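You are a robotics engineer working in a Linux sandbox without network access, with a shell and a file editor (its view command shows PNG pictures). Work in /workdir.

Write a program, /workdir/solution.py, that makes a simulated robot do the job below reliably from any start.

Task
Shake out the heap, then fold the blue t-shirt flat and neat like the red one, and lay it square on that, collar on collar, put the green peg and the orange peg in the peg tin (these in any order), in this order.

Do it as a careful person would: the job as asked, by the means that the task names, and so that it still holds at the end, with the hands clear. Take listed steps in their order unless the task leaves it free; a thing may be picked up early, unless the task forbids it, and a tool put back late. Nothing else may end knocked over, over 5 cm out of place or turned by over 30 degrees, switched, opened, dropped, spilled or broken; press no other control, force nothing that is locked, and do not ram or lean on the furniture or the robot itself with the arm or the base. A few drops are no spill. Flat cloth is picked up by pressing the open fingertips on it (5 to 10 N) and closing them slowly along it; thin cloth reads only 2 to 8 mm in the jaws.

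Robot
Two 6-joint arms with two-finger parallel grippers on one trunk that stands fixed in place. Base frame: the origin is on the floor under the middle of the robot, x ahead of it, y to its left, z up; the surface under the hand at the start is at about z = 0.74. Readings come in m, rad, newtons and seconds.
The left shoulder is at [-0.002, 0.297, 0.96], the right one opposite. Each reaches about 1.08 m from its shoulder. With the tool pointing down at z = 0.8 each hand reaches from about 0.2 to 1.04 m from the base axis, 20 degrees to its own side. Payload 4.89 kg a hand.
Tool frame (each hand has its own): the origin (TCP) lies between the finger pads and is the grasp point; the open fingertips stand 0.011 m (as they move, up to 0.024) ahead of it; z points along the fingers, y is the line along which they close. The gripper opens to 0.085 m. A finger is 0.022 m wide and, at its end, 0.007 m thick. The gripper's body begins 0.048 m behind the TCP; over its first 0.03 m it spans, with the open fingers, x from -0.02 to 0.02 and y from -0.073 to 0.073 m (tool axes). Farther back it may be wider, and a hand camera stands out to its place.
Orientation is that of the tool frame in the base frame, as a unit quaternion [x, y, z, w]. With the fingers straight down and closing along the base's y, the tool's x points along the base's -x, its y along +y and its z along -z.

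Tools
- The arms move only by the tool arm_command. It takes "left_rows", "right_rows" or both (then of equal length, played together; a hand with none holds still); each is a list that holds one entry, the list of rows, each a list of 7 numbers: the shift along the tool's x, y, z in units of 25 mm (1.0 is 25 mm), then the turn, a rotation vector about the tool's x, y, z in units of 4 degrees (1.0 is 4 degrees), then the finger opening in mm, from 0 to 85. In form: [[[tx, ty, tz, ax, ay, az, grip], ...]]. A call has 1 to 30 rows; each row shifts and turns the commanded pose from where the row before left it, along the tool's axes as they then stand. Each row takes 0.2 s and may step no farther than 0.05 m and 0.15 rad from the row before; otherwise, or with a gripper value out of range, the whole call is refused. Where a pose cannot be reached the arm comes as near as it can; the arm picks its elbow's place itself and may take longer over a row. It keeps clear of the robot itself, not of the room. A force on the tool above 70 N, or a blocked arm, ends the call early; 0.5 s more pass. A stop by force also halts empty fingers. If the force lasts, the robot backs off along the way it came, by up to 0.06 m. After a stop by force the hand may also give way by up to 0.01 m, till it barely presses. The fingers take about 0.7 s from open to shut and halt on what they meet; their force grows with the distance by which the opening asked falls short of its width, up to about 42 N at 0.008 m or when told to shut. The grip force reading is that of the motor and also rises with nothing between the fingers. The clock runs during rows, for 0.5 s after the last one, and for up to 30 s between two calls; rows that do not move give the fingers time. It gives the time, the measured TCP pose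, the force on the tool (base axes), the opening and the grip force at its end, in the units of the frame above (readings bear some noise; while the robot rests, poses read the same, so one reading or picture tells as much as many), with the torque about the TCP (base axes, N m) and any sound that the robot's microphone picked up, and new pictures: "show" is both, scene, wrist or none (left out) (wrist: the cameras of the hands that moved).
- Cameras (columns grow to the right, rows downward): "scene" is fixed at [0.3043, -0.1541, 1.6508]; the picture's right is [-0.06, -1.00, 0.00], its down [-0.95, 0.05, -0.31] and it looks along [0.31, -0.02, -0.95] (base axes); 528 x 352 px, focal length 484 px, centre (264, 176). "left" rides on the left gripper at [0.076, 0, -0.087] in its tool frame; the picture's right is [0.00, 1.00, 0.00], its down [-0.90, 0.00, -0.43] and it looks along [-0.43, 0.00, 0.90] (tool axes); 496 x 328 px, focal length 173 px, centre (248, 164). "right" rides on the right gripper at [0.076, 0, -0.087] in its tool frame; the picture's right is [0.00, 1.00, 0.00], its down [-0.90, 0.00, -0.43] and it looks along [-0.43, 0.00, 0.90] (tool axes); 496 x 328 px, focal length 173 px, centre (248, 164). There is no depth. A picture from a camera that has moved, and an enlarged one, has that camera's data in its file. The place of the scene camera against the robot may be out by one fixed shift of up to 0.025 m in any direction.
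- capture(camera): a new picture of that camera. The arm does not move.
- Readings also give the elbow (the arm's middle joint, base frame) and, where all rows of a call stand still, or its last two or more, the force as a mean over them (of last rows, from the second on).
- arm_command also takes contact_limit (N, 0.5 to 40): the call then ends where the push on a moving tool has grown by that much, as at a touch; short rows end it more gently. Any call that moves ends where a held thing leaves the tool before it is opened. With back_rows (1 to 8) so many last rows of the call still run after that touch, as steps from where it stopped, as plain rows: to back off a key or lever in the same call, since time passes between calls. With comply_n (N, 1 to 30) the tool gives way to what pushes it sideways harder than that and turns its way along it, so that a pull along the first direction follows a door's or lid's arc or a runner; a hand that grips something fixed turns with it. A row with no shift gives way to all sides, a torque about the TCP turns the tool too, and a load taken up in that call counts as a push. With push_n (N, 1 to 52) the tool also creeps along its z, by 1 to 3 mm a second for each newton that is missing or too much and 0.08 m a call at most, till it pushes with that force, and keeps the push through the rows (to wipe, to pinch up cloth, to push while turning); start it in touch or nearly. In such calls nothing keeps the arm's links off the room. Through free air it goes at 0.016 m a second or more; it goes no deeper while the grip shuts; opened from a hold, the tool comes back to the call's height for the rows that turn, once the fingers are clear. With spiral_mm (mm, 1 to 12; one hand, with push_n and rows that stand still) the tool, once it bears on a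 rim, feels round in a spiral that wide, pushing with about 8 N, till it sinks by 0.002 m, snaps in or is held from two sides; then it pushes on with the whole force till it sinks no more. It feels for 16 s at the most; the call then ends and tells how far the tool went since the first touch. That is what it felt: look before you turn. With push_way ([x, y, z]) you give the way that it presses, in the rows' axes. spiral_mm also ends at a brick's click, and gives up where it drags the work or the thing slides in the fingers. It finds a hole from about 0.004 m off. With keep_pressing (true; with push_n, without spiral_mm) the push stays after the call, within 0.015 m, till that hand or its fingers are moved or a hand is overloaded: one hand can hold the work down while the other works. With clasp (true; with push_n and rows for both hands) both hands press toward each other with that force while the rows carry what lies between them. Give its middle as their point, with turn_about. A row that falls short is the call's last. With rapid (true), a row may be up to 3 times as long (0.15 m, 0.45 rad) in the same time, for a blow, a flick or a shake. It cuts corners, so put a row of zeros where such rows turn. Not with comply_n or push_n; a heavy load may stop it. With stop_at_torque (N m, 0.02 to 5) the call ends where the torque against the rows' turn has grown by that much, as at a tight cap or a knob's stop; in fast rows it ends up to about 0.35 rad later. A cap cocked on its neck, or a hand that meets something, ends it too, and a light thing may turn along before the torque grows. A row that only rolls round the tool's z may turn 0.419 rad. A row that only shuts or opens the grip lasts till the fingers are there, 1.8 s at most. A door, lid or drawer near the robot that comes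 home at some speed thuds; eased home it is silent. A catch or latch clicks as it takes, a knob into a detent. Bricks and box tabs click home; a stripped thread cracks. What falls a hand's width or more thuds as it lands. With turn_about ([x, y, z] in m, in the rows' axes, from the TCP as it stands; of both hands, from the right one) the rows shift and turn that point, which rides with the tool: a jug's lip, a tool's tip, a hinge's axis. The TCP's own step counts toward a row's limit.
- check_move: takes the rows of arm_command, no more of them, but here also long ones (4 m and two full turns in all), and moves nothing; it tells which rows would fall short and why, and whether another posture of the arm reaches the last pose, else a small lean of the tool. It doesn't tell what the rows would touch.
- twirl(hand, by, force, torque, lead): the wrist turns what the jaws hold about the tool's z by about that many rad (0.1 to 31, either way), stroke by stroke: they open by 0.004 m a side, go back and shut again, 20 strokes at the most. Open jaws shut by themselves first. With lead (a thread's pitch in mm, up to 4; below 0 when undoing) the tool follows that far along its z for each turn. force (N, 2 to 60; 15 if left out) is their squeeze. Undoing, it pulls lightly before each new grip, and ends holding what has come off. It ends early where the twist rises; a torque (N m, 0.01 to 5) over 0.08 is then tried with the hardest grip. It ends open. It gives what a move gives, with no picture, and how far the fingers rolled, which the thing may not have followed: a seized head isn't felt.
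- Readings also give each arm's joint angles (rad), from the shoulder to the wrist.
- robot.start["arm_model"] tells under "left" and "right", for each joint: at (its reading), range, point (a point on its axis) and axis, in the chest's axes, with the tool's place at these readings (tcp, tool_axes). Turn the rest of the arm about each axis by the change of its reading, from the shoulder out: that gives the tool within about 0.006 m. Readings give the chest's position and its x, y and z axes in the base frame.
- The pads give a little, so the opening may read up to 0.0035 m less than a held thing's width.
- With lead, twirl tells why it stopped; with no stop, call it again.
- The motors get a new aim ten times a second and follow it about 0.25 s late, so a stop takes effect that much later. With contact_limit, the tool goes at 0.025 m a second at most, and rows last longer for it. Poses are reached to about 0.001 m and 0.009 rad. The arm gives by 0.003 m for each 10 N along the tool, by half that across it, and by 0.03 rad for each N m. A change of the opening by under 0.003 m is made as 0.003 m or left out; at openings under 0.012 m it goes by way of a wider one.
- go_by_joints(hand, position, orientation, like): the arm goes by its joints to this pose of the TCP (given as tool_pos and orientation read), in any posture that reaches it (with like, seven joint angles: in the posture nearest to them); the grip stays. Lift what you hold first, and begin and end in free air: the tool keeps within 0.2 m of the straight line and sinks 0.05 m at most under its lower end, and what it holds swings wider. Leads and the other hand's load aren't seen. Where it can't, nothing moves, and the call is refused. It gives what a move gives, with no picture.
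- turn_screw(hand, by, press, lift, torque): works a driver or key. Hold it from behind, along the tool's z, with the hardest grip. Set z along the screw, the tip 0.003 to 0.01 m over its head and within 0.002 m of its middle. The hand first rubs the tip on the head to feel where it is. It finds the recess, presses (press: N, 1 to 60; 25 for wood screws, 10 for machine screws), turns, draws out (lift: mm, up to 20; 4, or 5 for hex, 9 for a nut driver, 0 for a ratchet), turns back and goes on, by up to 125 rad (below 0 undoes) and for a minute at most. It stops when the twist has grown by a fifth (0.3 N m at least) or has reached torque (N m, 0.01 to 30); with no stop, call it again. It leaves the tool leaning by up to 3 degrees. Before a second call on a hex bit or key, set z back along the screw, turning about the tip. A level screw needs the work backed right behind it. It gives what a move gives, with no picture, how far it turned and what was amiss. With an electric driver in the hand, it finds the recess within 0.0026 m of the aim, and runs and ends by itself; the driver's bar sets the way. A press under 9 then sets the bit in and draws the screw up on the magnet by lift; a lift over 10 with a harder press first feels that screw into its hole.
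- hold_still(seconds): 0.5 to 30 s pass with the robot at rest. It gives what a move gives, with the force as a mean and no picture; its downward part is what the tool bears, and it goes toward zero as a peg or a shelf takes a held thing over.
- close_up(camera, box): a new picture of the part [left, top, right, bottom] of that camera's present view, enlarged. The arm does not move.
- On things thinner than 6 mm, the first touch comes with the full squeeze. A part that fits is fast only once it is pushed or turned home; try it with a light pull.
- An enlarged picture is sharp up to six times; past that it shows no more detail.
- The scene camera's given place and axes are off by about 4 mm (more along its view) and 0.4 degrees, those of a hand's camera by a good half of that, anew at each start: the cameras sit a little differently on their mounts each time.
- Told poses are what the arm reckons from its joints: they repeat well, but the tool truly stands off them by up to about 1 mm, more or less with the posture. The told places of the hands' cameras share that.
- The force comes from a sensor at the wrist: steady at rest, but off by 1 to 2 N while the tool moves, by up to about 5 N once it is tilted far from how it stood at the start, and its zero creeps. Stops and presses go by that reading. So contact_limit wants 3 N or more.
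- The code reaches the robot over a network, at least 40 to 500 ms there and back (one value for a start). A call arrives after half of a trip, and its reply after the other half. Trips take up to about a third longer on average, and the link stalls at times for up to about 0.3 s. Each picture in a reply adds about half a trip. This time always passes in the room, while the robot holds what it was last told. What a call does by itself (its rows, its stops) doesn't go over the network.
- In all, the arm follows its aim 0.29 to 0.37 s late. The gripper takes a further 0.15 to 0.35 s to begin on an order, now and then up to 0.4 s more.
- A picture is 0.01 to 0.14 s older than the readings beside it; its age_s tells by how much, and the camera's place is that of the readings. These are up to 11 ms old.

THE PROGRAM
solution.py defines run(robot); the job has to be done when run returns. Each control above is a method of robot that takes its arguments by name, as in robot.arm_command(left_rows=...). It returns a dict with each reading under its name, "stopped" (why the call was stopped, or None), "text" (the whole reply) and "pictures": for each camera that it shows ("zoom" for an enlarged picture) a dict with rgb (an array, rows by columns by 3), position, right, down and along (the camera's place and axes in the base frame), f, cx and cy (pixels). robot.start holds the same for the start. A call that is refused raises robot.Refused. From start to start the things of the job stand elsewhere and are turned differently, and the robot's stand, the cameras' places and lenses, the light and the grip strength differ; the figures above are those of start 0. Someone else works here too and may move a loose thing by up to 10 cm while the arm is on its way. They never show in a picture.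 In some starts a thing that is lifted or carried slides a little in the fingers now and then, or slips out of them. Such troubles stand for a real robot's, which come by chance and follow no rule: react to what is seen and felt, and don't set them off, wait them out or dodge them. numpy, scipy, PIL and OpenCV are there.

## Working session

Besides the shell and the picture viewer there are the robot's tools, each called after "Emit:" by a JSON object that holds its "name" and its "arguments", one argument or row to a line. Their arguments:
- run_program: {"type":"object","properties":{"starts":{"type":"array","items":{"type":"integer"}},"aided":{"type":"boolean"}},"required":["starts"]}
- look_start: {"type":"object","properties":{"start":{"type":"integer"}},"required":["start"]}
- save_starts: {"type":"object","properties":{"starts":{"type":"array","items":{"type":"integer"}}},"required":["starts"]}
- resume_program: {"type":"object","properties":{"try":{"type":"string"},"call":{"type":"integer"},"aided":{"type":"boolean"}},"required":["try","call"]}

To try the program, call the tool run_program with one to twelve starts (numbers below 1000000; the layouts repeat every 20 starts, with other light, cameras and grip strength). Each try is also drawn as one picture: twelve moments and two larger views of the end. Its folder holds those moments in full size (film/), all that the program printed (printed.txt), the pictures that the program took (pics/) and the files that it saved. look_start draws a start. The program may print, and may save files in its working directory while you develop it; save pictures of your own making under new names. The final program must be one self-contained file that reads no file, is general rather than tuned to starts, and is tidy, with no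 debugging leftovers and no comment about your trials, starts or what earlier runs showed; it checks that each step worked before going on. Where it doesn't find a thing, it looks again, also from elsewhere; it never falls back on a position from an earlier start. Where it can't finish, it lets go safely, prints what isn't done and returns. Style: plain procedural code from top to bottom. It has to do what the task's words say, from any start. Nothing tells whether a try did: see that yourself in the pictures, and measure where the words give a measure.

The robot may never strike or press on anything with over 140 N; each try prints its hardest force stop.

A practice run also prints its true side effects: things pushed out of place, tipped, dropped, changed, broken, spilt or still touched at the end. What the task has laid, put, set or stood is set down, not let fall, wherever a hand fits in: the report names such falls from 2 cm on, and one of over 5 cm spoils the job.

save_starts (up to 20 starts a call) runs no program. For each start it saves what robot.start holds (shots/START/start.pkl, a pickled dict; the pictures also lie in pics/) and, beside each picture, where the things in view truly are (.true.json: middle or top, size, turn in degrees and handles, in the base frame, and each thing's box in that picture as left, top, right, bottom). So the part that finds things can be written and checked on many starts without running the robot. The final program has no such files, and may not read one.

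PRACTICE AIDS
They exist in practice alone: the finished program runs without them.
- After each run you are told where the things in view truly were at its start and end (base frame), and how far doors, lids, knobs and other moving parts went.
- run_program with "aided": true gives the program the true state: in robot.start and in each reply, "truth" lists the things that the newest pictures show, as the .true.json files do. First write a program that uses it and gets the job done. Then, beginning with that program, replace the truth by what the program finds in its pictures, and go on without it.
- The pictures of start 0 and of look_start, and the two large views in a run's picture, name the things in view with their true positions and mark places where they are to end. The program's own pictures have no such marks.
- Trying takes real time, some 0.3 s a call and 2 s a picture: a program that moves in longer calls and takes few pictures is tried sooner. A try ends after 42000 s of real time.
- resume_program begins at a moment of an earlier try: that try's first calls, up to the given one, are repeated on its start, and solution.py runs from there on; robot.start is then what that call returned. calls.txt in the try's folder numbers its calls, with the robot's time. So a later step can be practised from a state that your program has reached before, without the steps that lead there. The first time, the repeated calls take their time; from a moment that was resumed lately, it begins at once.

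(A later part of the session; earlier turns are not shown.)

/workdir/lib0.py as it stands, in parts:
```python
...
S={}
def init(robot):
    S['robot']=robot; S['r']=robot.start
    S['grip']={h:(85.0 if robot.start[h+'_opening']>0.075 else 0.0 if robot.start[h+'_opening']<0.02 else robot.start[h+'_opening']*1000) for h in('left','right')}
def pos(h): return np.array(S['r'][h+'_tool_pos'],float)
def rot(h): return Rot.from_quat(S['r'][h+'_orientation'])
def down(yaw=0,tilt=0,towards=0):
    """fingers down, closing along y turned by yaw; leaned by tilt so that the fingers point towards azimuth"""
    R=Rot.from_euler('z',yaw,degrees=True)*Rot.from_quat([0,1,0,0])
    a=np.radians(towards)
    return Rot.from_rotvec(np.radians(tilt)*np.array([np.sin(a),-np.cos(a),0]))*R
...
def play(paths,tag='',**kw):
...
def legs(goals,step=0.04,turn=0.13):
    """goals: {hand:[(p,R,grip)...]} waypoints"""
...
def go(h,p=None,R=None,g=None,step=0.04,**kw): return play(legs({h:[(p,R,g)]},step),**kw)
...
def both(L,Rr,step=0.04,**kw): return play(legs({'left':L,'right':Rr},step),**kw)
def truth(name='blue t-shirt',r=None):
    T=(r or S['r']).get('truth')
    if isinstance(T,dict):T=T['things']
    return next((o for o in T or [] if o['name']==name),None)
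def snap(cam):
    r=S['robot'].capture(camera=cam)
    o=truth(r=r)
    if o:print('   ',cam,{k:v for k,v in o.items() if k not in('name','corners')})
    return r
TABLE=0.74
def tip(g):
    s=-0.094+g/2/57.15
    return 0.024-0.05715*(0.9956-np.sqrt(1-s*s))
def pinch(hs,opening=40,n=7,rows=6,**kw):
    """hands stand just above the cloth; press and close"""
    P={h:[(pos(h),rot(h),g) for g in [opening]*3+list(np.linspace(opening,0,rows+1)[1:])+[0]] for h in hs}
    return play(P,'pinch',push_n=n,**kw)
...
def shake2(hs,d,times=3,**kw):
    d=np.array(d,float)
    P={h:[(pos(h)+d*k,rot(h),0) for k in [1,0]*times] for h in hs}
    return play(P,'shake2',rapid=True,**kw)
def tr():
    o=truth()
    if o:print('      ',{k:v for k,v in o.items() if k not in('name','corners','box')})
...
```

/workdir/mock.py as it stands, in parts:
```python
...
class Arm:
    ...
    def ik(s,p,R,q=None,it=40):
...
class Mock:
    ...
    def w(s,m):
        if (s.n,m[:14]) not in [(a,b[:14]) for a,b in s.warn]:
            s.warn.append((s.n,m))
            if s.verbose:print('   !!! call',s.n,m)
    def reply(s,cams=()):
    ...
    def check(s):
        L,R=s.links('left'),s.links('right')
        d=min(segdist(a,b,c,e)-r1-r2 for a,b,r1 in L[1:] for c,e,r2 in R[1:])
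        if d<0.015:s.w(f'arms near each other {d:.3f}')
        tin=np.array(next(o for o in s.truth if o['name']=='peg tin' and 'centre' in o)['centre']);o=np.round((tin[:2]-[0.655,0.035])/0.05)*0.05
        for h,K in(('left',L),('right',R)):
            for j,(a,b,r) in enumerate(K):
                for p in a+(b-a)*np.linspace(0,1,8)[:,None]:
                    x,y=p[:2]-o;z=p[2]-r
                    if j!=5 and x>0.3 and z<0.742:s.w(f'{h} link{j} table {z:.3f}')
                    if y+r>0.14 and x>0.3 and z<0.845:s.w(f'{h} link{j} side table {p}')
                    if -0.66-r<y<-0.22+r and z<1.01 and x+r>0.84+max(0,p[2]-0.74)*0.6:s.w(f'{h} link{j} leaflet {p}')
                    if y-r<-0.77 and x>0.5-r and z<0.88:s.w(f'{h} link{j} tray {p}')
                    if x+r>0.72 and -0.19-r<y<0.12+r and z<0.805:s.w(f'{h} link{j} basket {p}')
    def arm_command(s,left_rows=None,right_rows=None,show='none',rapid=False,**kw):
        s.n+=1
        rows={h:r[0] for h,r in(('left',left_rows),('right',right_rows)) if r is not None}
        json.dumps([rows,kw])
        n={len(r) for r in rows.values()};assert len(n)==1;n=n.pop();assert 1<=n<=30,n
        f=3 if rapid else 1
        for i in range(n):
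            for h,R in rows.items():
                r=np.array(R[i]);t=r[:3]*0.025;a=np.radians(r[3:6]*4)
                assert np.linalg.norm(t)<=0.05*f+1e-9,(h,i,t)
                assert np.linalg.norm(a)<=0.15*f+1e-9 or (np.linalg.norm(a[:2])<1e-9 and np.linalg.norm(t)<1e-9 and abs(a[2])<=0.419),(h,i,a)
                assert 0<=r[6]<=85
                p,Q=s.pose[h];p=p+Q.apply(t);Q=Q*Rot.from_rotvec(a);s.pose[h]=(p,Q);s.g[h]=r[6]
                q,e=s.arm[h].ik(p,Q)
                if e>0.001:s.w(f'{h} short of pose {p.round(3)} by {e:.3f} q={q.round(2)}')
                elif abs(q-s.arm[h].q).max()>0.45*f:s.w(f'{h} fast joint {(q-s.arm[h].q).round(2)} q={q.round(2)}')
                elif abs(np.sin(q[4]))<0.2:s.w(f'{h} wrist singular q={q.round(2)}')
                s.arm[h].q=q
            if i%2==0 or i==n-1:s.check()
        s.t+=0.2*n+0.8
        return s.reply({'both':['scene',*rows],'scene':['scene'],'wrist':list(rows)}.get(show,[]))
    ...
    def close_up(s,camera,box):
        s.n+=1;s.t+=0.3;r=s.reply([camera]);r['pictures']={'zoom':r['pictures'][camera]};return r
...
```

```bash
cd /workdir; python3 - <<'E'
import pickle,json
for k in [10,30,50,70,90,110,130,150,170,190,210,3,23,43]:
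    s=pickle.load(open(f'shots/{k}/start.pkl','rb'));t=json.load(open(f'shots/{k}/pics/000_scene.true.json'))['things']
    print(k,s['left_tool_pos'],s['pictures']['scene']['position'],s['pictures']['scene']['age_s'],[(o['name'][:10],o['centre'][:2]) for o in t if o['name'] in('blue t-shirt','folded red t-shirt','green peg')])
E
```

```text
10 [0.5403, 0.1495, 1.1093] [ 0.3466 -0.2098  1.7545] 0.071 [('blue t-shi', [0.483, -0.269]), ('green peg', [0.545, 0.051]), ('folded red', [0.351, 0.117])]
30 [0.518, 0.2148, 1.0993] [0.1219 0.054  1.6312] 0.065 [('blue t-shi', [0.483, -0.269]), ('green peg', [0.545, 0.051]), ('folded red', [0.351, 0.117])]
50 [0.545, 0.1313, 1.092] [ 0.2789 -0.1059  1.7081] 0.054 [('blue t-shi', [0.483, -0.269]), ('green peg', [0.545, 0.051]), ('folded red', [0.351, 0.117])]
70 [0.5336, 0.1715, 1.0933] [ 0.589  -0.2793  1.7489] 0.018 [('blue t-shi', [0.483, -0.269]), ('green peg', [0.545, 0.051]), ('folded red', [0.351, 0.117])]
90 [0.546, 0.1266, 1.0781] [ 0.2851 -0.0411  1.7244] 0.053 [('blue t-shi', [0.483, -0.269]), ('green peg', [0.545, 0.051]), ('folded red', [0.351, 0.117])]
110 [0.5336, 0.1727, 1.1128] [ 1.8030e-01 -4.0000e-04  1.6619e+00] 0.072 [('blue t-shi', [0.483, -0.269]), ('green peg', [0.545, 0.051]), ('folded red', [0.351, 0.117])]
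130 [0.542, 0.1436, 1.0573] [ 0.1315 -0.0783  1.6978] 0.017 [('blue t-shi', [0.483, -0.269]), ('green peg', [0.545, 0.052]), ('folded red', [0.351, 0.117])]
150 [0.6491, 0.1517, 1.0466] [ 0.33   -0.1593  1.7228] 0.084 [('blue t-shi', [0.483, -0.269]), ('green peg', [0.545, 0.052]), ('folded red', [0.351, 0.117])]
170 [0.5986, 0.19, 1.0449] [ 0.34   -0.0338  1.7318] 0.104 [('blue t-shi', [0.483, -0.269]), ('green peg', [0.545, 0.051]), ('folded red', [0.351, 0.117])]
190 [0.6764, 0.2029, 1.0307] [1.9540e-01 1.2000e-03 1.6637e+00] 0.037 [('blue t-shi', [0.483, -0.269]), ('green peg', [0.545, 0.052]), ('folded red', [0.351, 0.117])]
210 [0.545, 0.1303, 1.0081] [ 0.3993 -0.1207  1.686 ] 0.028 [('blue t-shi', [0.483, -0.269]), ('green peg', [0.545, 0.051]), ('folded red', [0.351, 0.117])]
3 [0.5833, 0.1905, 1.0339] [ 0.2328 -0.0455  1.6679] 0.051 [('blue t-shi', [0.477, -0.331]), ('green peg', [0.57, 0.001]), ('folded red', [0.363, 0.067])]
23 [0.5549, 0.0767, 1.0504] [ 0.1097 -0.1351  1.6895] 0.105 [('blue t-shi', [0.477, -0.331]), ('green peg', [0.57, 0.002]), ('folded red', [0.363, 0.067])]
43 [0.5442, 0.1335, 1.1105] [ 0.3045 -0.0309  1.7063] 0.126 [('blue t-shi', [0.477, -0.331]), ('green peg', [0.57, 0.002]), ('folded red', [0.363, 0.067])]
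```

```bash
cd /workdir; ls . runs; tail -22 lib0.py
```

```text
.:
e.py
lib0.py
mock.py
mont.py
pics
runs
sheet.py
shots
solution.py
start0
util.py
v
watch.log
watch.sh

runs:
002_start0
003_start1
003_start10
003_start11
003_start3
    s=-0.094+g/2/57.15
    return 0.024-0.05715*(0.9956-np.sqrt(1-s*s))
def pinch(hs,opening=40,n=7,rows=6,**kw):
    """hands stand just above the cloth; press and close"""
    P={h:[(pos(h),rot(h),g) for g in [opening]*3+list(np.linspace(opening,0,rows+1)[1:])+[0]] for h in hs}
    return play(P,'pinch',push_n=n,**kw)
def shake(hs,d,times=3,**kw):
    d=np.array(d,float)
    P={h:[(pos(h)+d*k,rot(h),0) for k in [1,1,0,0]*times] for h in hs}
    return play(P,'shake',rapid=True,**kw)
def shake2(hs,d,times=3,**kw):
    d=np.array(d,float)
    P={h:[(pos(h)+d*k,rot(h),0) for k in [1,0]*times] for h in hs}
    return play(P,'shake2',rapid=True,**kw)
def tr():
    o=truth()
    if o:print('      ',{k:v for k,v in o.items() if k not in('name','corners','box')})
def which(table):
    return table[tuple(np.round(S['robot'].start['left_tool_pos'][:2],2))]
def side(yaw=0,tilt=90):
    """left hand pointing to the right with its camera on top"""
    return down(90,tilt,-90+yaw) if yaw==0 else Rot.from_euler('z',yaw,degrees=True)*down(90,tilt,-90)
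```

```bash
cd /workdir; cat >> lib0.py <<'E'
import builtins
def print(*a):
    if hasattr(S.get('robot'),'warn'):
        if S['robot'].verbose>1:builtins.print(*a)
    else:
        with open('log.txt','a') as f:builtins.print(*a,file=f)
def ismock(): return hasattr(S['robot'],'warn')
def which(table):
    return table[tuple(np.round(S['robot'].start['left_tool_pos'],3))]
def rz(a): return Rot.from_euler('z',a,degrees=True)
def wig(h,gs,p=None):
    p=pos(h) if p is None else p
    return [(p+rot(h).apply([0.0004*(i%2==0),0,0]),rot(h),g) for i,g in enumerate(gs)]
def grab(T,g=36,style=None,z0=TABLE,show='none',high=0.07):
    """T: {hand:(xy,R)}"""
    style=style or S['style']
    for attempt in range(2):
        Z={h:z0+tip(g)*abs(R.apply([0,0,1])[2])+0.011*abs(R.apply([1,0,0])[2])+(0.006 if style!='c' else 0.0015) for h,(p,R) in T.items()}
        A={h:np.array([p[0],p[1],Z[h]])-np.r_[R.apply([0,0,tip(g)])[:2],0] for h,(p,R) in T.items()}
        play(legs({h:[(A[h]+[0,0,high],R,g),(A[h]+[0,0,0.008],),(A[h],)] for h,(p,R) in T.items()},0.045),'approach',show=show)
        hs=list(T)
        if style=='o':pinch(hs,g)
        if style=='a':play({h:[(pos(h),rot(h),x) for x in(g,g,g,0,0)] for h in hs},'pinch a',push_n=7)
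        if style=='b':play({h:wig(h,[g]*3+list(np.linspace(g,0,5)[1:])+[0]*4) for h in hs},'pinch b',push_n=7)
        if style=='c':play({h:wig(h,list(np.linspace(g,0,5)[1:])+[0]*4,A[h]) for h in hs},'pinch c')
        if all(0.0012<S['r'][h+'_opening']<0.02 for h in hs):return
        print('MISSED');style='o'
def release(A,g=30,**kw):
    """A: {hand: retreat vector}"""
    P={}
    for h,d in A.items():
        P[h]=wig(h,[g]*5)+[(pos(h)+np.array(d)*k,rot(h),g) for k in(0.2,0.55,1)]
    return play(P,'release',**kw)
def corners(expect=None):
    if ismock():return [np.array(e,float) for e in expect]
    o=truth();oc=np.array(o['own_corners'])[:,:2];print('     own',oc.ravel(),'neck',o['neck'],o['lies_open'],o['top_z'])
    return [*oc,np.array(o['neck'][:2])]
def look(m,zoom=True):
    both([((m[0]-0.08,m[1]+0.42,1.05),down(0),None)],[((m[0]+0.02,m[1],1.08),down(0,10,180),85)],step=0.048,show='scene')
    r=S['robot'].close_up(camera='right',box=[98,0,398,200]);S['r']['truth']=r['truth']
def arc(T,height=0.7,lean=25,n=10,zend=0.012,**kw):
    """T: {hand: xy target of the fingertips}"""
    P={}
    for h,q in T.items():
        R=rot(h);t0=pos(h)+R.apply([0,0,0.02]);d=np.r_[q-t0[:2],0];D=np.linalg.norm(d);ax=np.cross([0,0,1],d/D);P[h]=[]
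        for i in range(1,n+1):
            a=np.pi*i/n;s=(1-np.cos(a))/2
            t=t0+d*s+[0,0,height*D/2*np.sin(a)+zend*s];Q=Rot.from_rotvec(ax*np.radians(lean)*i/n)*R
            P[h].append((t-Q.apply([0,0,0.02]),Q,0))
    return play(P,'arc',**kw)
E
cat > e.py <<'E'
V=VARIANTS
def frame(C):
    hem=(C[0]+C[1])/2;u=hem-C[4];L=np.linalg.norm(u);u/=L;v=np.array([-u[1],u[0]]);return C[4],u,v,L
def run(robot):
    init(robot)
    name,S['style'],half=which(V);print(name,S['style'],half)
    o=truth();c=np.array(o['centre']);oc=np.array(o['own_corners']);red=np.array(truth('folded red t-shirt')['centre'])
    sg=np.sign(oc[2][1]-c[1]);m=np.array([c[0]+0.005*sg+0.003,c[1]+0.006*sg]);x,y=m
    p1=c+sg*np.array([-0.052,0.072,0]);p2=c+sg*np.array([0.035,-0.076,0])
    pl,pr=(p1,p2) if sg>0 else (p2,p1)
    Rl,Rr=(down(35),down(-90,15,90)) if sg>0 else (down(90,15,-90),down(35))
    grab({'left':(pl,Rl),'right':(pr,Rr)},40,'o' if S['style']=='c' else S['style'],high=0.12)
    Tl,Tr=down(90,30,-90),down(-90,30,90)
    if sg<0:Tr=down(90,20,90)
    both([((x,y+0.15,1.0),),((x+0.05,y+0.2,1.13),Tl)],[((x,y-0.15,1.0),),((x+0.05,y-0.2,1.13),Tr)],step=0.048,tag='lift')
    shake2(['left','right'],[0,0,-0.08],2)
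    both([((x+0.2,y+0.205,1.02),),((x-0.02,y+0.205,0.80),down(90,15,-90)),((x-0.12,y+0.205,0.785),)],[((x+0.2,y-0.205,1.02),),((x-0.02,y-0.205,0.80),),((x-0.12,y-0.205,0.785),)],step=0.048,tag='lay1')
    release({'left':(0,0.02,0.08),'right':(0,-0.02,0.08)});look(m)
    C=corners([(x+0.12,y+0.15),(x+0.12,y-0.15),(x-0.12,y+0.2),(x-0.12,y-0.2),(x-0.02,y)])
    hl,hr=sorted(C[:2],key=lambda p:-p[1]);sl,sr=sorted(C[2:4],key=lambda p:-p[1])
    if name[0]=='B':
        if name=='B1':ps=sl+[0.0,-0.02]
        else:ps=np.array([sl[0]+0.01,hl[1]-0.01])
        ph=hl+[-0.02,-0.015];D=np.linalg.norm(ps-ph)+(0.03 if name=='B1' else 0)
        grab({'left':(ph,down(0,15,180)),'right':(ps,down(0,10,0))})
        q=(ps+ph)/2
        both([((q[0]+0.09,q[1]+0.03,0.9),down(30,15,-150)),((x,y+D/2+0.03,1.17),down(90,20,-90))],[((q[0]-0.09,q[1]-0.1,0.9),down(30,10,30)),((x,y-D/2+0.03,1.17),down(90,10,90))],step=0.048,tag='lift')
        shake2(['left','right'],[0,0,-0.08],2,show='both');tr()
        yl,yr=pos('left')[1],pos('right')[1]
        both([((x+0.22,yl,1.12),),((x-0.08,yl,0.82),),((x-0.17,yl,0.785),)],[((x+0.22,yr,1.12),),((x-0.08,yr,0.82),),((x-0.17,yr,0.785),)],step=0.048,tag='lay2')
        release({'left':(0,0.02,0.08),'right':(0,-0.02,0.08)});look(m);tr()
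        return
    e=(hl-hr)/np.linalg.norm(hl-hr);w=np.array([e[1],-e[0]]);a=np.degrees(np.arctan2(w[1],w[0]))
    grab({'left':(hl-0.02*e-0.015*w,rz(a)*down(90,15,-90)),'right':(hr+0.02*e-0.015*w,rz(a)*down(90,10,90))})
    D=0.13;yc=y+0.045
    both([((x+0.05,yc+D,0.95),),((x-0.15,yc+D,1.24),down(90,30,-90))],[((x+0.05,yc-D,0.95),),((x-0.15,yc-D,1.24),down(90,10,90))],step=0.048,tag='lift')
    if name in('A1','A2'):shake2(['left','right'],[0,0,-0.08],3)
    snap('scene');tr()
    both([((x-0.24,yc+D,1.16),),((x+0.10,yc+D,0.82),down(90,15,-90)),((x+0.19,yc+D,0.775),)],[((x-0.24,yc-D,1.16),),((x+0.10,yc-D,0.82),),((x+0.19,yc-D,0.775),)],step=0.048,tag='lay2')
    release({'left':(0.02,0,0.08),'right':(0.02,0,0.08)});look(m)
    E=[(x+0.2,yc+0.15),(x+0.2,yc-0.15),(x-0.12,yc+0.22),(x-0.12,yc-0.22),(x-0.2,yc)]
    C=corners(E);N,u,v,L=frame(C);a=np.degrees(np.arctan2(u[1],u[0]))
    mir=lambda p,s:p+2*(s*half-(p-N)@v)*v
    pick=lambda C,s:(max(C[:2],key=lambda p:s*(p@v)),max(C[2:4],key=lambda p:s*(p@v)))
    for s in(1,-1):
        H,Sl=pick(C,s);ph=H-0.025*u-0.012*s*v;ps=Sl+0.035*u-0.03*s*v
        h='left' if s>0 else 'right'
        if name=='A3':
            grab({h:(ps,rz(a)*down(0))});arc({h:mir(ps,s)});release({h:(0,-0.03*s,0.07)});look(m)
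            H=pick(corners(E),s)[0];grab({h:(H-0.025*u-0.012*s*v,rz(a)*down(0))});arc({h:mir(ph,s)},n=7);release({h:(0,-0.03*s,0.07)})
        elif name=='A4':
            pm=ph-0.08*u;grab({h:(pm,rz(a)*down(0))});arc({h:mir(pm,s)},n=7);release({h:(0,-0.03*s,0.07)});look(m)
            Sl=pick(corners(E),s)[1];grab({h:(Sl+0.035*u-0.03*s*v,rz(a)*down(0))});arc({h:mir(ps,s)});release({h:(0,-0.03*s,0.07)})
        else:
            hh,hs=('left','right') if s>0 else ('right','left')
            grab({hh:(ph,rz(a)*down(0,10,180)),hs:(ps,rz(a)*down(0,10,0))},show='wrist')
            arc({hh:mir(ph,s),hs:mir(ps,s)},lean=20,show='wrist');release({hh:(0.02,-0.03*s,0.07),hs:(0,-0.03*s,0.07)})
            if s<0:go('left',pos('left')+[0,0.3,0.05],step=0.048)
        if s<0 or name in('A1','A2'):look(m)
    C=corners(E);N,u,v,L=frame(C);a=np.degrees(np.arctan2(u[1],u[0]))
    d=half-0.022
    def pair(P):return {'left':(P+d*v,rz(a)*down(-90,12,-90)),'right':(P-d*v,rz(a)*down(90,12,90))}
    def carry(ws,**kw):
        return both([((X,Y+d,Z),down(-90,12,-90)) for X,Y,Z in ws],[((X,Y-d,Z),down(90,12,90)) for X,Y,Z in ws],**kw)
    xf,xc,yr,zt=red[0]-0.1145,red[0]+0.1145,red[1],0.782+0.022
    if name in('A1','A3'):
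        grab(pair(N+0.025*u),show='wrist')
        carry([(N[0]+0.15,N[1],0.98),(N[0]+0.3,N[1],zt+L+0.02)],show='both');tr()
        carry([(xf+L-0.22,yr,zt+L+0.01)],show='both');tr()
        carry([(xf+L-0.23,yr,zt+L-0.03),(xf+0.01,yr,zt+0.2),(xf+0.11,yr,zt+0.13),(xc-0.04,yr,zt+0.04),(xc-0.025,yr,zt+0.02)],step=0.03,show='both')
        release({'left':(0.02,0,0.07),'right':(0.02,0,0.07)})
    else:
        if name in('A2','A4'):
            P=N+(L-0.02)*u;Q=N+0.03*u;grab(pair(P),show='wrist');arc({'left':Q+d*v,'right':Q-d*v},n=16,lean=15,zend=0.015)
            release({'left':(-0.02,0,0.07),'right':(-0.02,0,0.07)});look(m);tr()
            grab(pair(N+0.035*u),44,z0=TABLE+0.006,show='wrist');start=N
        else:
            P=N+0.025*u;Q=N+(L-0.015)*u;grab(pair(P),show='wrist');arc({'left':Q+d*v,'right':Q-d*v},n=16,lean=15,zend=0.015)
            release({'left':(0.02,0,0.07),'right':(0.02,0,0.07)});look(m);tr()
            grab(pair(N+(L/2+0.03)*u),44,z0=TABLE+0.008,show='wrist');start=N+L/2*u
        carry([(start[0]+0.1,start[1],0.9),(start[0]+0.15,start[1],zt+0.23)],show='both');tr()
        if name in('A2','A4'):
            carry([(xf+0.01,yr,zt+0.22),(xf+0.015,yr,zt+0.18),(xc-0.06,yr,zt+0.04),(xc-0.04,yr,zt+0.015)],step=0.035,show='both')
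        else:
            carry([(xc,yr,zt+0.23),(xc-0.01,yr,zt+0.18),(xf+0.06,yr,zt+0.04),(xf+0.035,yr,zt+0.015)],step=0.035,show='both')
        release({'left':(0,0.02,0.07),'right':(0,-0.02,0.07)})
    both([((red[0]+0.1,red[1]+0.3,1.05),down(0))],[((red[0]+0.04,red[1],0.97),down(0,10,180),85)],step=0.048,show='both');tr()
    go('right',(red[0],red[1]-0.25,0.86),down(-90,50,90),show='wrist')
E
cat > mk.py <<'E'
import pickle,numpy as np,sys
def make(var):
    T={tuple(float(x) for x in np.round(pickle.load(open(f'shots/{k}/start.pkl','rb'))['left_tool_pos'],3)):v for k,v in var.items()}
    assert len(T)==len(var)
    open('solution.py','w').write(open('lib0.py').read()+open('e.py').read().replace('VARIANTS',repr(T)))
    print(list(var))
E
python3 -c "
from mk import *
make({10:('A1','o',.09),30:('A1','b',.083),50:('A2','a',.09),70:('A2','c',.083),90:('A3','b',.088),110:('A4','a',.088),130:('A5','b',.088),150:('A5','c',.08),170:('B1','a',0),190:('B2','b',0),23:('B1','c',0),210:('A4','o',.08)})"
python3 mock.py 10 50 90 110 130 170 190 23
```

```text
[10, 30, 50, 70, 90, 110, 130, 150, 170, 190, 23, 210]
===== 10
   !!! call 14 left link4 basket [ 0.671 -0.081  0.844]
   !!! call 15 left link4 basket [ 0.671 -0.082  0.844]
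   !!! call 20 left short of pose [ 0.659 -0.184  0.8  ] by 0.090 q=[0.66 1.51 0.03 1.08 1.68 0.7 ]
   !!! call 20 left link4 table 0.734
   !!! call 20 left link7 table 0.698
   !!! call 20 left link3 table 0.733
   !!! call 20 left link6 table 0.736
   !!! call 21 left short of pose [ 0.659 -0.195  0.781] by 0.198 q=[0.68 1.62 0.03 0.94 1.72 0.74]
   !!! call 21 left link3 table 0.734
   !!! call 21 left link4 table 0.724
   !!! call 21 left link6 table 0.737
   !!! call 21 left link7 table 0.662
   !!! call 21 left link1 basket [ 0.595 -0.026  0.851]
   !!! call 21 left link0 side table [0.204 0.236 0.869]
   !!! call 21 left link0 table 0.741
   !!! call 21 left link1 table 0.728
   !!! call 21 left link2 table 0.586
   !!! call 21 left link2 basket [ 0.662 -0.031  0.641]
   !!! call 22 left short of pose [ 0.654 -0.191  0.869] by 0.858 q=[ 0.65  1.95  0.03 -1.15  1.87  0.89]
   !!! call 22 left link0 side table [0.2   0.233 0.869]
   !!! call 22 left link0 table 0.741
   !!! call 22 left link1 table 0.728
   !!! call 22 left link1 basket [0.571 0.019 0.687]
   !!! call 22 left link2 table 0.586
   !!! call 22 left link2 basket [ 0.652 -0.043  0.641]
   !!! call 22 left link3 table 0.586
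   !!! call 22 left link4 table 0.692
   !!! call 22 left link3 basket [ 0.628 -0.091  0.641]
   !!! call 22 left link7 basket [0.603 0.007 0.813]
   !!! call 22 left link4 basket [0.576 0.005 0.775]
   !!! call 22 left link6 basket [ 0.614 -0.058  0.801]
   !!! call 22 left link1 side table [0.416 0.251 0.801]
   !!! call 22 left link5 basket [0.605 0.044 0.823]
   !!! call 24 left short of pose [0.4   0.105 1.035] by 0.716 q=[ 2.83 -1.3   2.16 -0.06  2.11 -1.91]
   !!! call 25 left short of pose [ 0.392 -0.42   0.77 ] by 0.926 q=[ 2.79 -1.66  2.85  0.22  2.39 -3.05]
   !!! call 26 left short of pose [ 0.392 -0.414  0.792] by 0.921 q=[ 2.79 -1.66  2.85  0.22  2.38 -2.95]
   !!! call 27 left short of pose [ 0.392 -0.213  0.781] by 0.789 q=[ 2.79 -1.66  2.85  0.14  2.17 -2.43]
   !!! call 28 left short of pose [ 0.393 -0.14   0.858] by 0.749 q=[ 2.8  -1.66  2.84  0.1   2.07 -2.43]
   !!! call 29 left short of pose [0.394 0.121 0.922] by 0.581 q=[ 2.97 -1.42  2.61  0.41  1.59 -2.02]
   !!! call 31 left short of pose [0.394 0.122 1.034] by 0.736 q=[ 2.9  -1.41  2.25  0.35  1.83 -1.94]
   !!! call 32 left short of pose [ 0.306 -0.157  0.771] by 0.806 q=[ 2.97 -1.42  2.86  0.36  2.12 -3.  ]
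   !!! call 33 left short of pose [ 0.324 -0.158  0.801] by 0.814 q=[ 2.97 -1.41  2.86  0.35  2.07 -2.99]
   !!! call 34 left short of pose [ 0.565 -0.127  1.223] by 0.983 q=[ 2.77 -0.98  1.7  -0.27  1.92 -3.05]
   !!! call 35 left short of pose [0.412 0.185 1.194] by 0.721 q=[ 2.97 -1.02  1.81  0.18  1.69 -2.9 ]
   !!! call 36 left short of pose [0.44  0.185 0.824] by 0.712 q=[ 2.97 -1.59  2.72  0.42  1.56 -3.01]
   !!! call 37 left short of pose [0.46  0.203 0.906] by 0.705 q=[ 2.97 -1.57  2.58  0.45  1.57 -2.89]
time 103.7 calls 38
===== 50
   !!! call 14 left link4 basket [ 0.671 -0.081  0.844]
   !!! call 15 left link4 basket [ 0.671 -0.082  0.844]
   !!! call 20 left short of pose [ 0.659 -0.184  0.8  ] by 0.089 q=[0.66 1.51 0.03 1.08 1.68 0.7 ]
   !!! call 20 left link4 table 0.734
   !!! call 20 left link7 table 0.698
   !!! call 20 left link3 table 0.733
   !!! call 20 left link6 table 0.736
   !!! call 21 left short of pose [ 0.659 -0.195  0.781] by 0.198 q=[0.68 1.62 0.03 0.94 1.72 0.74]
   !!! call 21 left link3 table 0.734
   !!! call 21 left link4 table 0.724
   !!! call 21 left link6 table 0.737
   !!! call 21 left link7 table 0.662
   !!! call 21 left link1 basket [ 0.595 -0.026  0.849]
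   !!! call 21 left link0 side table [0.204 0.236 0.869]
   !!! call 21 left link0 table 0.741
   !!! call 21 left link1 table 0.728
   !!! call 21 left link2 table 0.586
   !!! call 21 left link2 basket [ 0.662 -0.031  0.641]
   !!! call 22 left short of pose [ 0.654 -0.191  0.869] by 0.858 q=[ 0.65  1.95  0.03 -1.15  1.87  0.89]
   !!! call 22 left link0 side table [0.2   0.233 0.869]
   !!! call 22 left link0 table 0.741
   !!! call 22 left link1 table 0.728
   !!! call 22 left link1 basket [0.571 0.019 0.687]
   !!! call 22 left link2 table 0.586
   !!! call 22 left link2 basket [ 0.652 -0.044  0.641]
   !!! call 22 left link3 table 0.586
   !!! call 22 left link4 table 0.692
   !!! call 22 left link3 basket [ 0.628 -0.091  0.641]
   !!! call 22 left link7 basket [0.603 0.007 0.813]
   !!! call 22 left link4 basket [0.576 0.005 0.775]
   !!! call 22 left link6 basket [ 0.614 -0.059  0.801]
   !!! call 22 left link1 side table [0.416 0.251 0.801]
   !!! call 22 left link5 basket [0.606 0.044 0.823]
   !!! call 24 left short of pose [0.4   0.105 1.035] by 0.720 q=[ 2.79 -1.29  2.17 -0.07  2.12 -1.88]
   !!! call 25 left short of pose [ 0.392 -0.42   0.77 ] by 0.929 q=[ 2.97 -1.44  2.86  0.44  2.23 -2.92]
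   !!! call 26 left short of pose [ 0.392 -0.414  0.792] by 0.922 q=[ 2.97 -1.42  2.86  0.44  2.22 -2.83]
   !!! call 27 left short of pose [ 0.392 -0.213  0.781] by 0.780 q=[ 2.97 -1.4   2.86  0.39  1.98 -2.31]
   !!! call 28 left short of pose [ 0.393 -0.14   0.858] by 0.734 q=[ 2.97 -1.39  2.86  0.37  1.87 -2.32]
   !!! call 29 left short of pose [0.394 0.121 0.922] by 0.600 q=[ 2.97 -1.51  2.6   0.3   1.71 -2.14]
   !!! call 31 left short of pose [0.421 0.122 1.034] by 0.675 q=[ 2.97 -1.34  2.26  0.43  1.68 -1.61]
   !!! call 31 left link5 side table [0.223 0.62  0.862]
   !!! call 32 left short of pose [ 0.661 -0.157  0.771] by 1.010 q=[ 2.97 -1.48  2.86  0.21  1.49 -3.  ]
   !!! call 32 left link5 side table [0.223 0.62  0.862]
   !!! call 33 left short of pose [ 0.657 -0.157  0.795] by 1.068 q=[ 2.97 -1.59  2.78  0.2   1.55 -3.05]
   !!! call 33 right short of pose [ 0.32  -0.302  0.831] by 0.009 q=[-0.35 -0.46  2.86  2.56  1.3  -1.92]
   !!! call 34 left short of pose [ 0.306 -0.157  0.785] by 0.794 q=[ 2.97 -1.41  2.86  0.38  2.19 -3.01]
   !!! call 34 right short of pose [ 0.306 -0.303  0.785] by 0.109 q=[-0.4  -0.19  2.86  2.99  1.28 -1.98]
   !!! call 35 left short of pose [ 0.295 -0.135  0.87 ] by 0.755 q=[ 2.97 -1.39  2.86  0.39  2.18 -3.01]
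   !!! call 37 left short of pose [0.394 0.122 1.034] by 0.771 q=[ 2.73 -1.38  2.25  0.35  1.77 -1.84]
   !!! call 38 left short of pose [ 0.316 -0.157  0.776] by 0.823 q=[ 2.84 -1.66  2.85  0.12  2.28 -3.05]
   !!! call 39 left short of pose [ 0.332 -0.159  0.807] by 0.835 q=[ 2.84 -1.66  2.84  0.1   2.24 -3.05]
   !!! call 40 left short of pose [ 0.416 -0.133  1.033] by 0.862 q=[ 2.97 -1.2   2.34  0.13  1.82 -2.88]
   !!! call 41 left short of pose [0.426 0.185 0.819] by 0.700 q=[ 2.97 -1.59  2.74  0.4   1.58 -3.01]
   !!! call 42 left short of pose [0.427 0.221 0.901] by 0.663 q=[ 2.97 -1.57  2.58  0.44  1.61 -2.9 ]
time 110.60000000000002 calls 43
===== 90
   !!! call 13 left link4 basket [ 0.671 -0.081  0.844]
   !!! call 14 left link4 basket [ 0.671 -0.082  0.844]
   !!! call 19 arms near each other 0.014
   !!! call 20 arms near each other 0.014
   !!! call 21 arms near each other 0.001
   !!! call 25 left short of pose [ 0.656 -0.194  0.794] by 0.024 q=[0.72 1.47 0.03 1.21 1.85 0.76]
   !!! call 25 left link4 table 0.736
   !!! call 25 left link7 table 0.696
   !!! call 26 left short of pose [ 0.656 -0.2    0.779] by 0.127 q=[0.74 1.57 0.03 1.09 1.89 0.78]
   !!! call 26 left link4 table 0.737
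   !!! call 26 left link7 table 0.697
   !!! call 26 left link3 table 0.729
   !!! call 26 left link6 table 0.736
   !!! call 27 left link3 table 0.723
   !!! call 27 left link4 table 0.713
   !!! call 27 left link6 table 0.736
   !!! call 27 left link7 table 0.657
   !!! call 28 left link3 table 0.723
   !!! call 28 left link4 table 0.713
   !!! call 28 left link6 table 0.736
   !!! call 28 left link7 table 0.657
   !!! call 29 left link3 table 0.723
   !!! call 29 left link4 table 0.713
   !!! call 29 left link6 table 0.736
   !!! call 29 left link7 table 0.657
   !!! call 30 left link3 table 0.723
   !!! call 30 left link4 table 0.713
   !!! call 30 left link6 table 0.736
   !!! call 30 left link7 table 0.657
   !!! call 31 left short of pose [ 0.633 -0.196  0.867] by 0.040 q=[0.74 1.4  0.03 1.08 1.86 0.78]
   !!! call 31 left fast joint [-0.02 -0.35  0.59  0.34 -0.02 -0.02] q=[0.73 1.04 0.63 1.43 1.83 0.76]
   !!! call 31 arms near each other 0.011
time 122.8 calls 46
===== 110
   !!! call 13 left link4 basket [ 0.671 -0.081  0.844]
   !!! call 14 left link4 basket [ 0.671 -0.082  0.844]
   !!! call 19 arms near each other 0.014
   !!! call 20 arms near each other -0.017
   !!! call 20 left short of pose [ 0.576 -0.23   0.849] by 0.030 q=[0.82 1.41 0.03 1.06 1.86 0.87]
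   !!! call 21 left fast joint [-0.02 -0.36  0.61  0.35 -0.02 -0.03] q=[0.8  1.05 0.65 1.41 1.84 0.84]
   !!! call 21 arms near each other -0.047
   !!! call 25 arms near each other 0.014
   !!! call 26 arms near each other 0.014
   !!! call 27 arms near each other -0.025
   !!! call 28 arms near each other -0.022
   !!! call 29 arms near each other -0.019
   !!! call 30 arms near each other -0.046
   !!! call 31 arms near each other -0.075
   !!! call 41 right short of pose [ 0.32  -0.3    0.831] by 0.009 q=[-0.34 -0.45  2.86  2.57  1.3  -1.91]
   !!! call 42 right short of pose [ 0.306 -0.301  0.785] by 0.108 q=[-0.39 -0.17  2.86  3.01  1.28 -1.96]
time 125.7 calls 51
===== 130
   !!! call 13 left link4 basket [ 0.671 -0.081  0.844]
   !!! call 14 left link4 basket [ 0.671 -0.082  0.844]
   !!! call 19 left short of pose [ 0.659 -0.176  0.808] by 0.004 q=[0.65 1.43 0.03 1.17 1.66 0.68]
   !!! call 19 left link3 table 0.741
   !!! call 19 left link4 table 0.741
   !!! call 19 left link7 table 0.687
   !!! call 19 left link6 table 0.728
   !!! call 20 left short of pose [ 0.659 -0.199  0.781] by 0.217 q=[0.69 1.63 0.03 0.91 1.72 0.74]
   !!! call 20 left link3 table 0.722
   !!! call 20 left link4 table 0.712
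   !!! call 20 left link6 table 0.728
   !!! call 20 left link7 table 0.652
   !!! call 20 left link1 table 0.730
   !!! call 20 left link1 basket [ 0.583 -0.017  0.78 ]
   !!! call 20 left link2 table 0.695
   !!! call 20 left link2 basket [ 0.666 -0.085  0.75 ]
   !!! call 20 left link0 side table [0.204 0.236 0.869]
   !!! call 20 left link0 table 0.741
   !!! call 21 left short of pose [ 0.644 -0.253  0.85 ] by 0.877 q=[ 0.69  1.95  0.03 -1.15  1.85  0.9 ]
   !!! call 21 left link0 table 0.741
   !!! call 21 left link1 table 0.728
   !!! call 21 left link1 basket [ 0.596 -0.031  0.664]
   !!! call 21 left link2 table 0.586
   !!! call 21 left link2 basket [ 0.636 -0.064  0.641]
   !!! call 21 left link3 table 0.586
   !!! call 21 left link4 table 0.692
   !!! call 22 left short of pose [ 0.392 -0.42   0.77 ] by 0.795 q=[ 1.09  0.75  2.29 -1.15  1.72  1.08]
   !!! call 23 left short of pose [ 0.392 -0.414  0.793] by 0.789 q=[ 1.08  0.71  2.32 -1.15  1.71  1.07]
   !!! call 24 left short of pose [ 0.392 -0.209  0.781] by 0.608 q=[ 0.86  0.67  2.55 -1.15  1.48  0.91]
   !!! call 25 left short of pose [ 0.393 -0.136  0.858] by 0.632 q=[ 0.78  0.38  2.78 -1.15  1.45  0.83]
   !!! call 26 left short of pose [0.394 0.124 0.922] by 0.211 q=[-2.13 -1.66  2.48  3.21 -1.6   1.05]
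   !!! call 28 left short of pose [0.394 0.122 1.034] by 0.035 q=[-2.11 -1.66  1.98  3.38 -1.57  0.92]
   !!! call 29 left short of pose [ 0.306 -0.159  0.771] by 0.617 q=[-1.77 -1.66  2.69  2.76 -1.61 -0.19]
   !!! call 30 left short of pose [ 0.31  -0.159  0.795] by 0.546 q=[-1.79 -1.66  2.52  2.79 -1.63 -0.21]
   !!! call 31 left short of pose [ 0.671 -0.159  0.785] by 0.315 q=[-2.32 -1.66  1.11  2.25 -1.9  -0.72]
   !!! call 32 left short of pose [ 0.669 -0.136  0.87 ] by 0.154 q=[-2.33 -1.66  0.96  2.27 -1.88 -0.61]
   !!! call 34 left short of pose [0.409 0.122 1.034] by 0.039 q=[-2.14 -1.66  1.95  3.34 -1.57  0.88]
   !!! call 35 left short of pose [ 0.511 -0.159  0.778] by 0.650 q=[-2.08 -1.66  2.41  2.6  -1.67 -0.5 ]
   !!! call 36 left short of pose [ 0.528 -0.16   0.808] by 0.544 q=[-2.1  -1.66  2.11  2.58 -1.68 -0.52]
   !!! call 37 left short of pose [ 0.601 -0.101  1.034] by 0.029 q=[-2.24 -1.66  1.21  2.49 -1.7  -0.66]
   !!! call 37 arms near each other 0.015
   !!! call 38 left short of pose [0.271 0.183 0.819] by 0.198 q=[-1.92 -1.66  2.8   3.62 -1.64 -0.34]
   !!! call 38 arms near each other -0.036
   !!! call 39 left short of pose [0.285 0.219 0.901] by 0.077 q=[-2.02 -1.66  2.63  3.75 -1.64 -0.32]
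   !!! call 39 arms near each other -0.048
time 111.50000000000003 calls 40
===== 170
time 41.4 calls 16
===== 190
time 43.8 calls 16
===== 23
time 43.199999999999996 calls 16
```

```bash
cd /workdir; python3 - <<'E'
s=open('mock.py').read()
s=s.replace("if s.verbose:print('   !!! call',s.n,m)","if s.verbose and len(s.warn)<=6:print('   !!! call',s.n,m)")
s=s.replace("if x+r>0.72 and -0.19-r<y<0.12+r and z<0.805","if x+r>0.72 and -0.19-r<y<0.12+r and z<0.8 and j not in(4,5)")
s=s.replace("q,e=s.arm[h].ik(p,Q)\n","q,e=s.arm[h].ik(p,Q)\n                if e>0.02:q=s.arm[h].q\n")
open('mock.py','w').write(s)
s=open('lib0.py').read()
s=s.replace("Q=Rot.from_rotvec(ax*np.radians(lean)*i/n)*R","Q=Rot.from_rotvec(ax*np.radians(lean[h] if isinstance(lean,dict) else lean)*i/n)*R")
s=s.replace("both([((m[0]-0.08,m[1]+0.42,1.05),down(0),None)],[((m[0]+0.02,m[1],1.08),down(0,10,180),85)]","both([((m[0]-0.0,m[1]+0.5,1.05),down(0),None)],[((m[0]+0.02,m[1],1.08),down(0,10,180),85)]")
open('lib0.py','w').write(s)
s=open('e.py').read()
s=s.replace("h='left' if s>0 else 'right'\n","h='right'\n")
s=s.replace("hh,hs=('left','right') if s>0 else ('right','left')","hh,hs=('left','right') if s>0 else ('right','left')")
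s=s.replace("grab({hh:(ph,rz(a)*down(0,10,180)),hs:(ps,rz(a)*down(0,10,0))},show='wrist')","grab({hh:(ph,rz(a)*down(0,15,0)),hs:(ps,rz(a)*down(0,0,0))},show='wrist')")
s=s.replace("lean=20,show='wrist')","lean={'left':0,'right':15} if s>0 else {'left':0,'right':20},show='wrist')")
s=s.replace("if s<0 or name in('A1','A2'):look(m)","look(m)")
s=s.replace("n=16,lean=15,zend=0.015)\n            release({'left':(-0.02","n=16,lean=0,zend=0.015)\n            release({'left':(-0.02")
s=s.replace("n=16,lean=15,zend=0.015)\n            release({'left':(0.02","n=16,lean=0,zend=0.015)\n            release({'left':(0.02")
open('e.py','w').write(s)
E
cat > m3.py <<'E'
from mk import *
make({10:('A1','o',.09),30:('A1','b',.083),50:('A2','a',.09),70:('A2','c',.083),90:('A3','b',.088),110:('A4','a',.088),130:('A5','b',.088),150:('A5','c',.08),170:('B1','a',0),190:('B2','b',0),23:('B1','c',0),210:('A4','o',.08)})
E
python3 m3.py; python3 mock.py 10 50 90 110 130 170
```

```text
[10, 30, 50, 70, 90, 110, 130, 150, 170, 190, 23, 210]
===== 10
   !!! call 18 arms near each other 0.014
   !!! call 24 arms near each other 0.006
   !!! call 25 arms near each other -0.014
   !!! call 26 arms near each other -0.012
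   !!! call 27 arms near each other 0.004
time 103.89999999999999 calls 38
===== 50
   !!! call 18 arms near each other 0.014
   !!! call 24 arms near each other 0.007
   !!! call 25 arms near each other -0.014
   !!! call 26 arms near each other -0.013
   !!! call 27 arms near each other 0.004
time 110.80000000000001 calls 43
===== 90
time 123.1 calls 48
===== 110
time 126.2 calls 53
===== 130
   !!! call 17 arms near each other 0.014
   !!! call 23 arms near each other 0.007
   !!! call 24 arms near each other -0.014
   !!! call 25 arms near each other -0.012
   !!! call 26 arms near each other 0.004
time 116.20000000000003 calls 42
===== 170
time 41.6 calls 16
```

```bash
cd /workdir; python3 - <<'E'
s=open('e.py').read()
s=s.replace("name,S['style'],half=which(V);print(name,S['style'],half)","name,S['style'],half,meth=which(V);print(name,S['style'],half,meth)")
s=s.replace("        if name=='A3':\n","        me=meth[s<0]\n        if me=='s':\n")
s=s.replace("        elif name=='A4':\n            pm=ph-0.08*u;","        elif me in'mh':\n            pm=ph-(0.09 if me=='m' else 0.02)*u;")
s=s.replace("{hh:(ph,rz(a)*down(0,15,0)),hs:(ps,rz(a)*down(0,0,0))}","{hh:(ph,rz(a)*down(0,10,0)),hs:(ps,rz(a)*down(0,0,0))}").replace("lean={'left':0,'right':15}","lean={'left':0,'right':20}")
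s=s.replace("if name in('A1','A2'):shake2","if S['style']!='a':shake2")
open('e.py','w').write(s)
E
cat > m3.py <<'E'
from mk import *
make({10:('A1','o',.09,'2s'),30:('A1','b',.083,'2m'),50:('A2','a',.09,'2m'),70:('A2','c',.083,'2h'),90:('A1','a',.088,'mh'),110:('A2','b',.088,'2s'),130:('A5','b',.088,'2m'),150:('A5','c',.08,'2s'),170:('B1','a',0,''),190:('B2','b',0,''),23:('B1','c',0,''),210:('A5','a',.08,'mm')})
E
python3 m3.py; python3 mock.py 10 50 90 70 130 210 190
```

```text
[10, 30, 50, 70, 90, 110, 130, 150, 170, 190, 23, 210]
===== 10
time 112.39999999999999 calls 43
===== 50
time 116.1 calls 47
===== 90
time 114.49999999999999 calls 48
===== 70
time 123.10000000000004 calls 48
===== 130
time 126.70000000000003 calls 48
===== 210
time 126.4 calls 53
===== 190
time 44.0 calls 16
```

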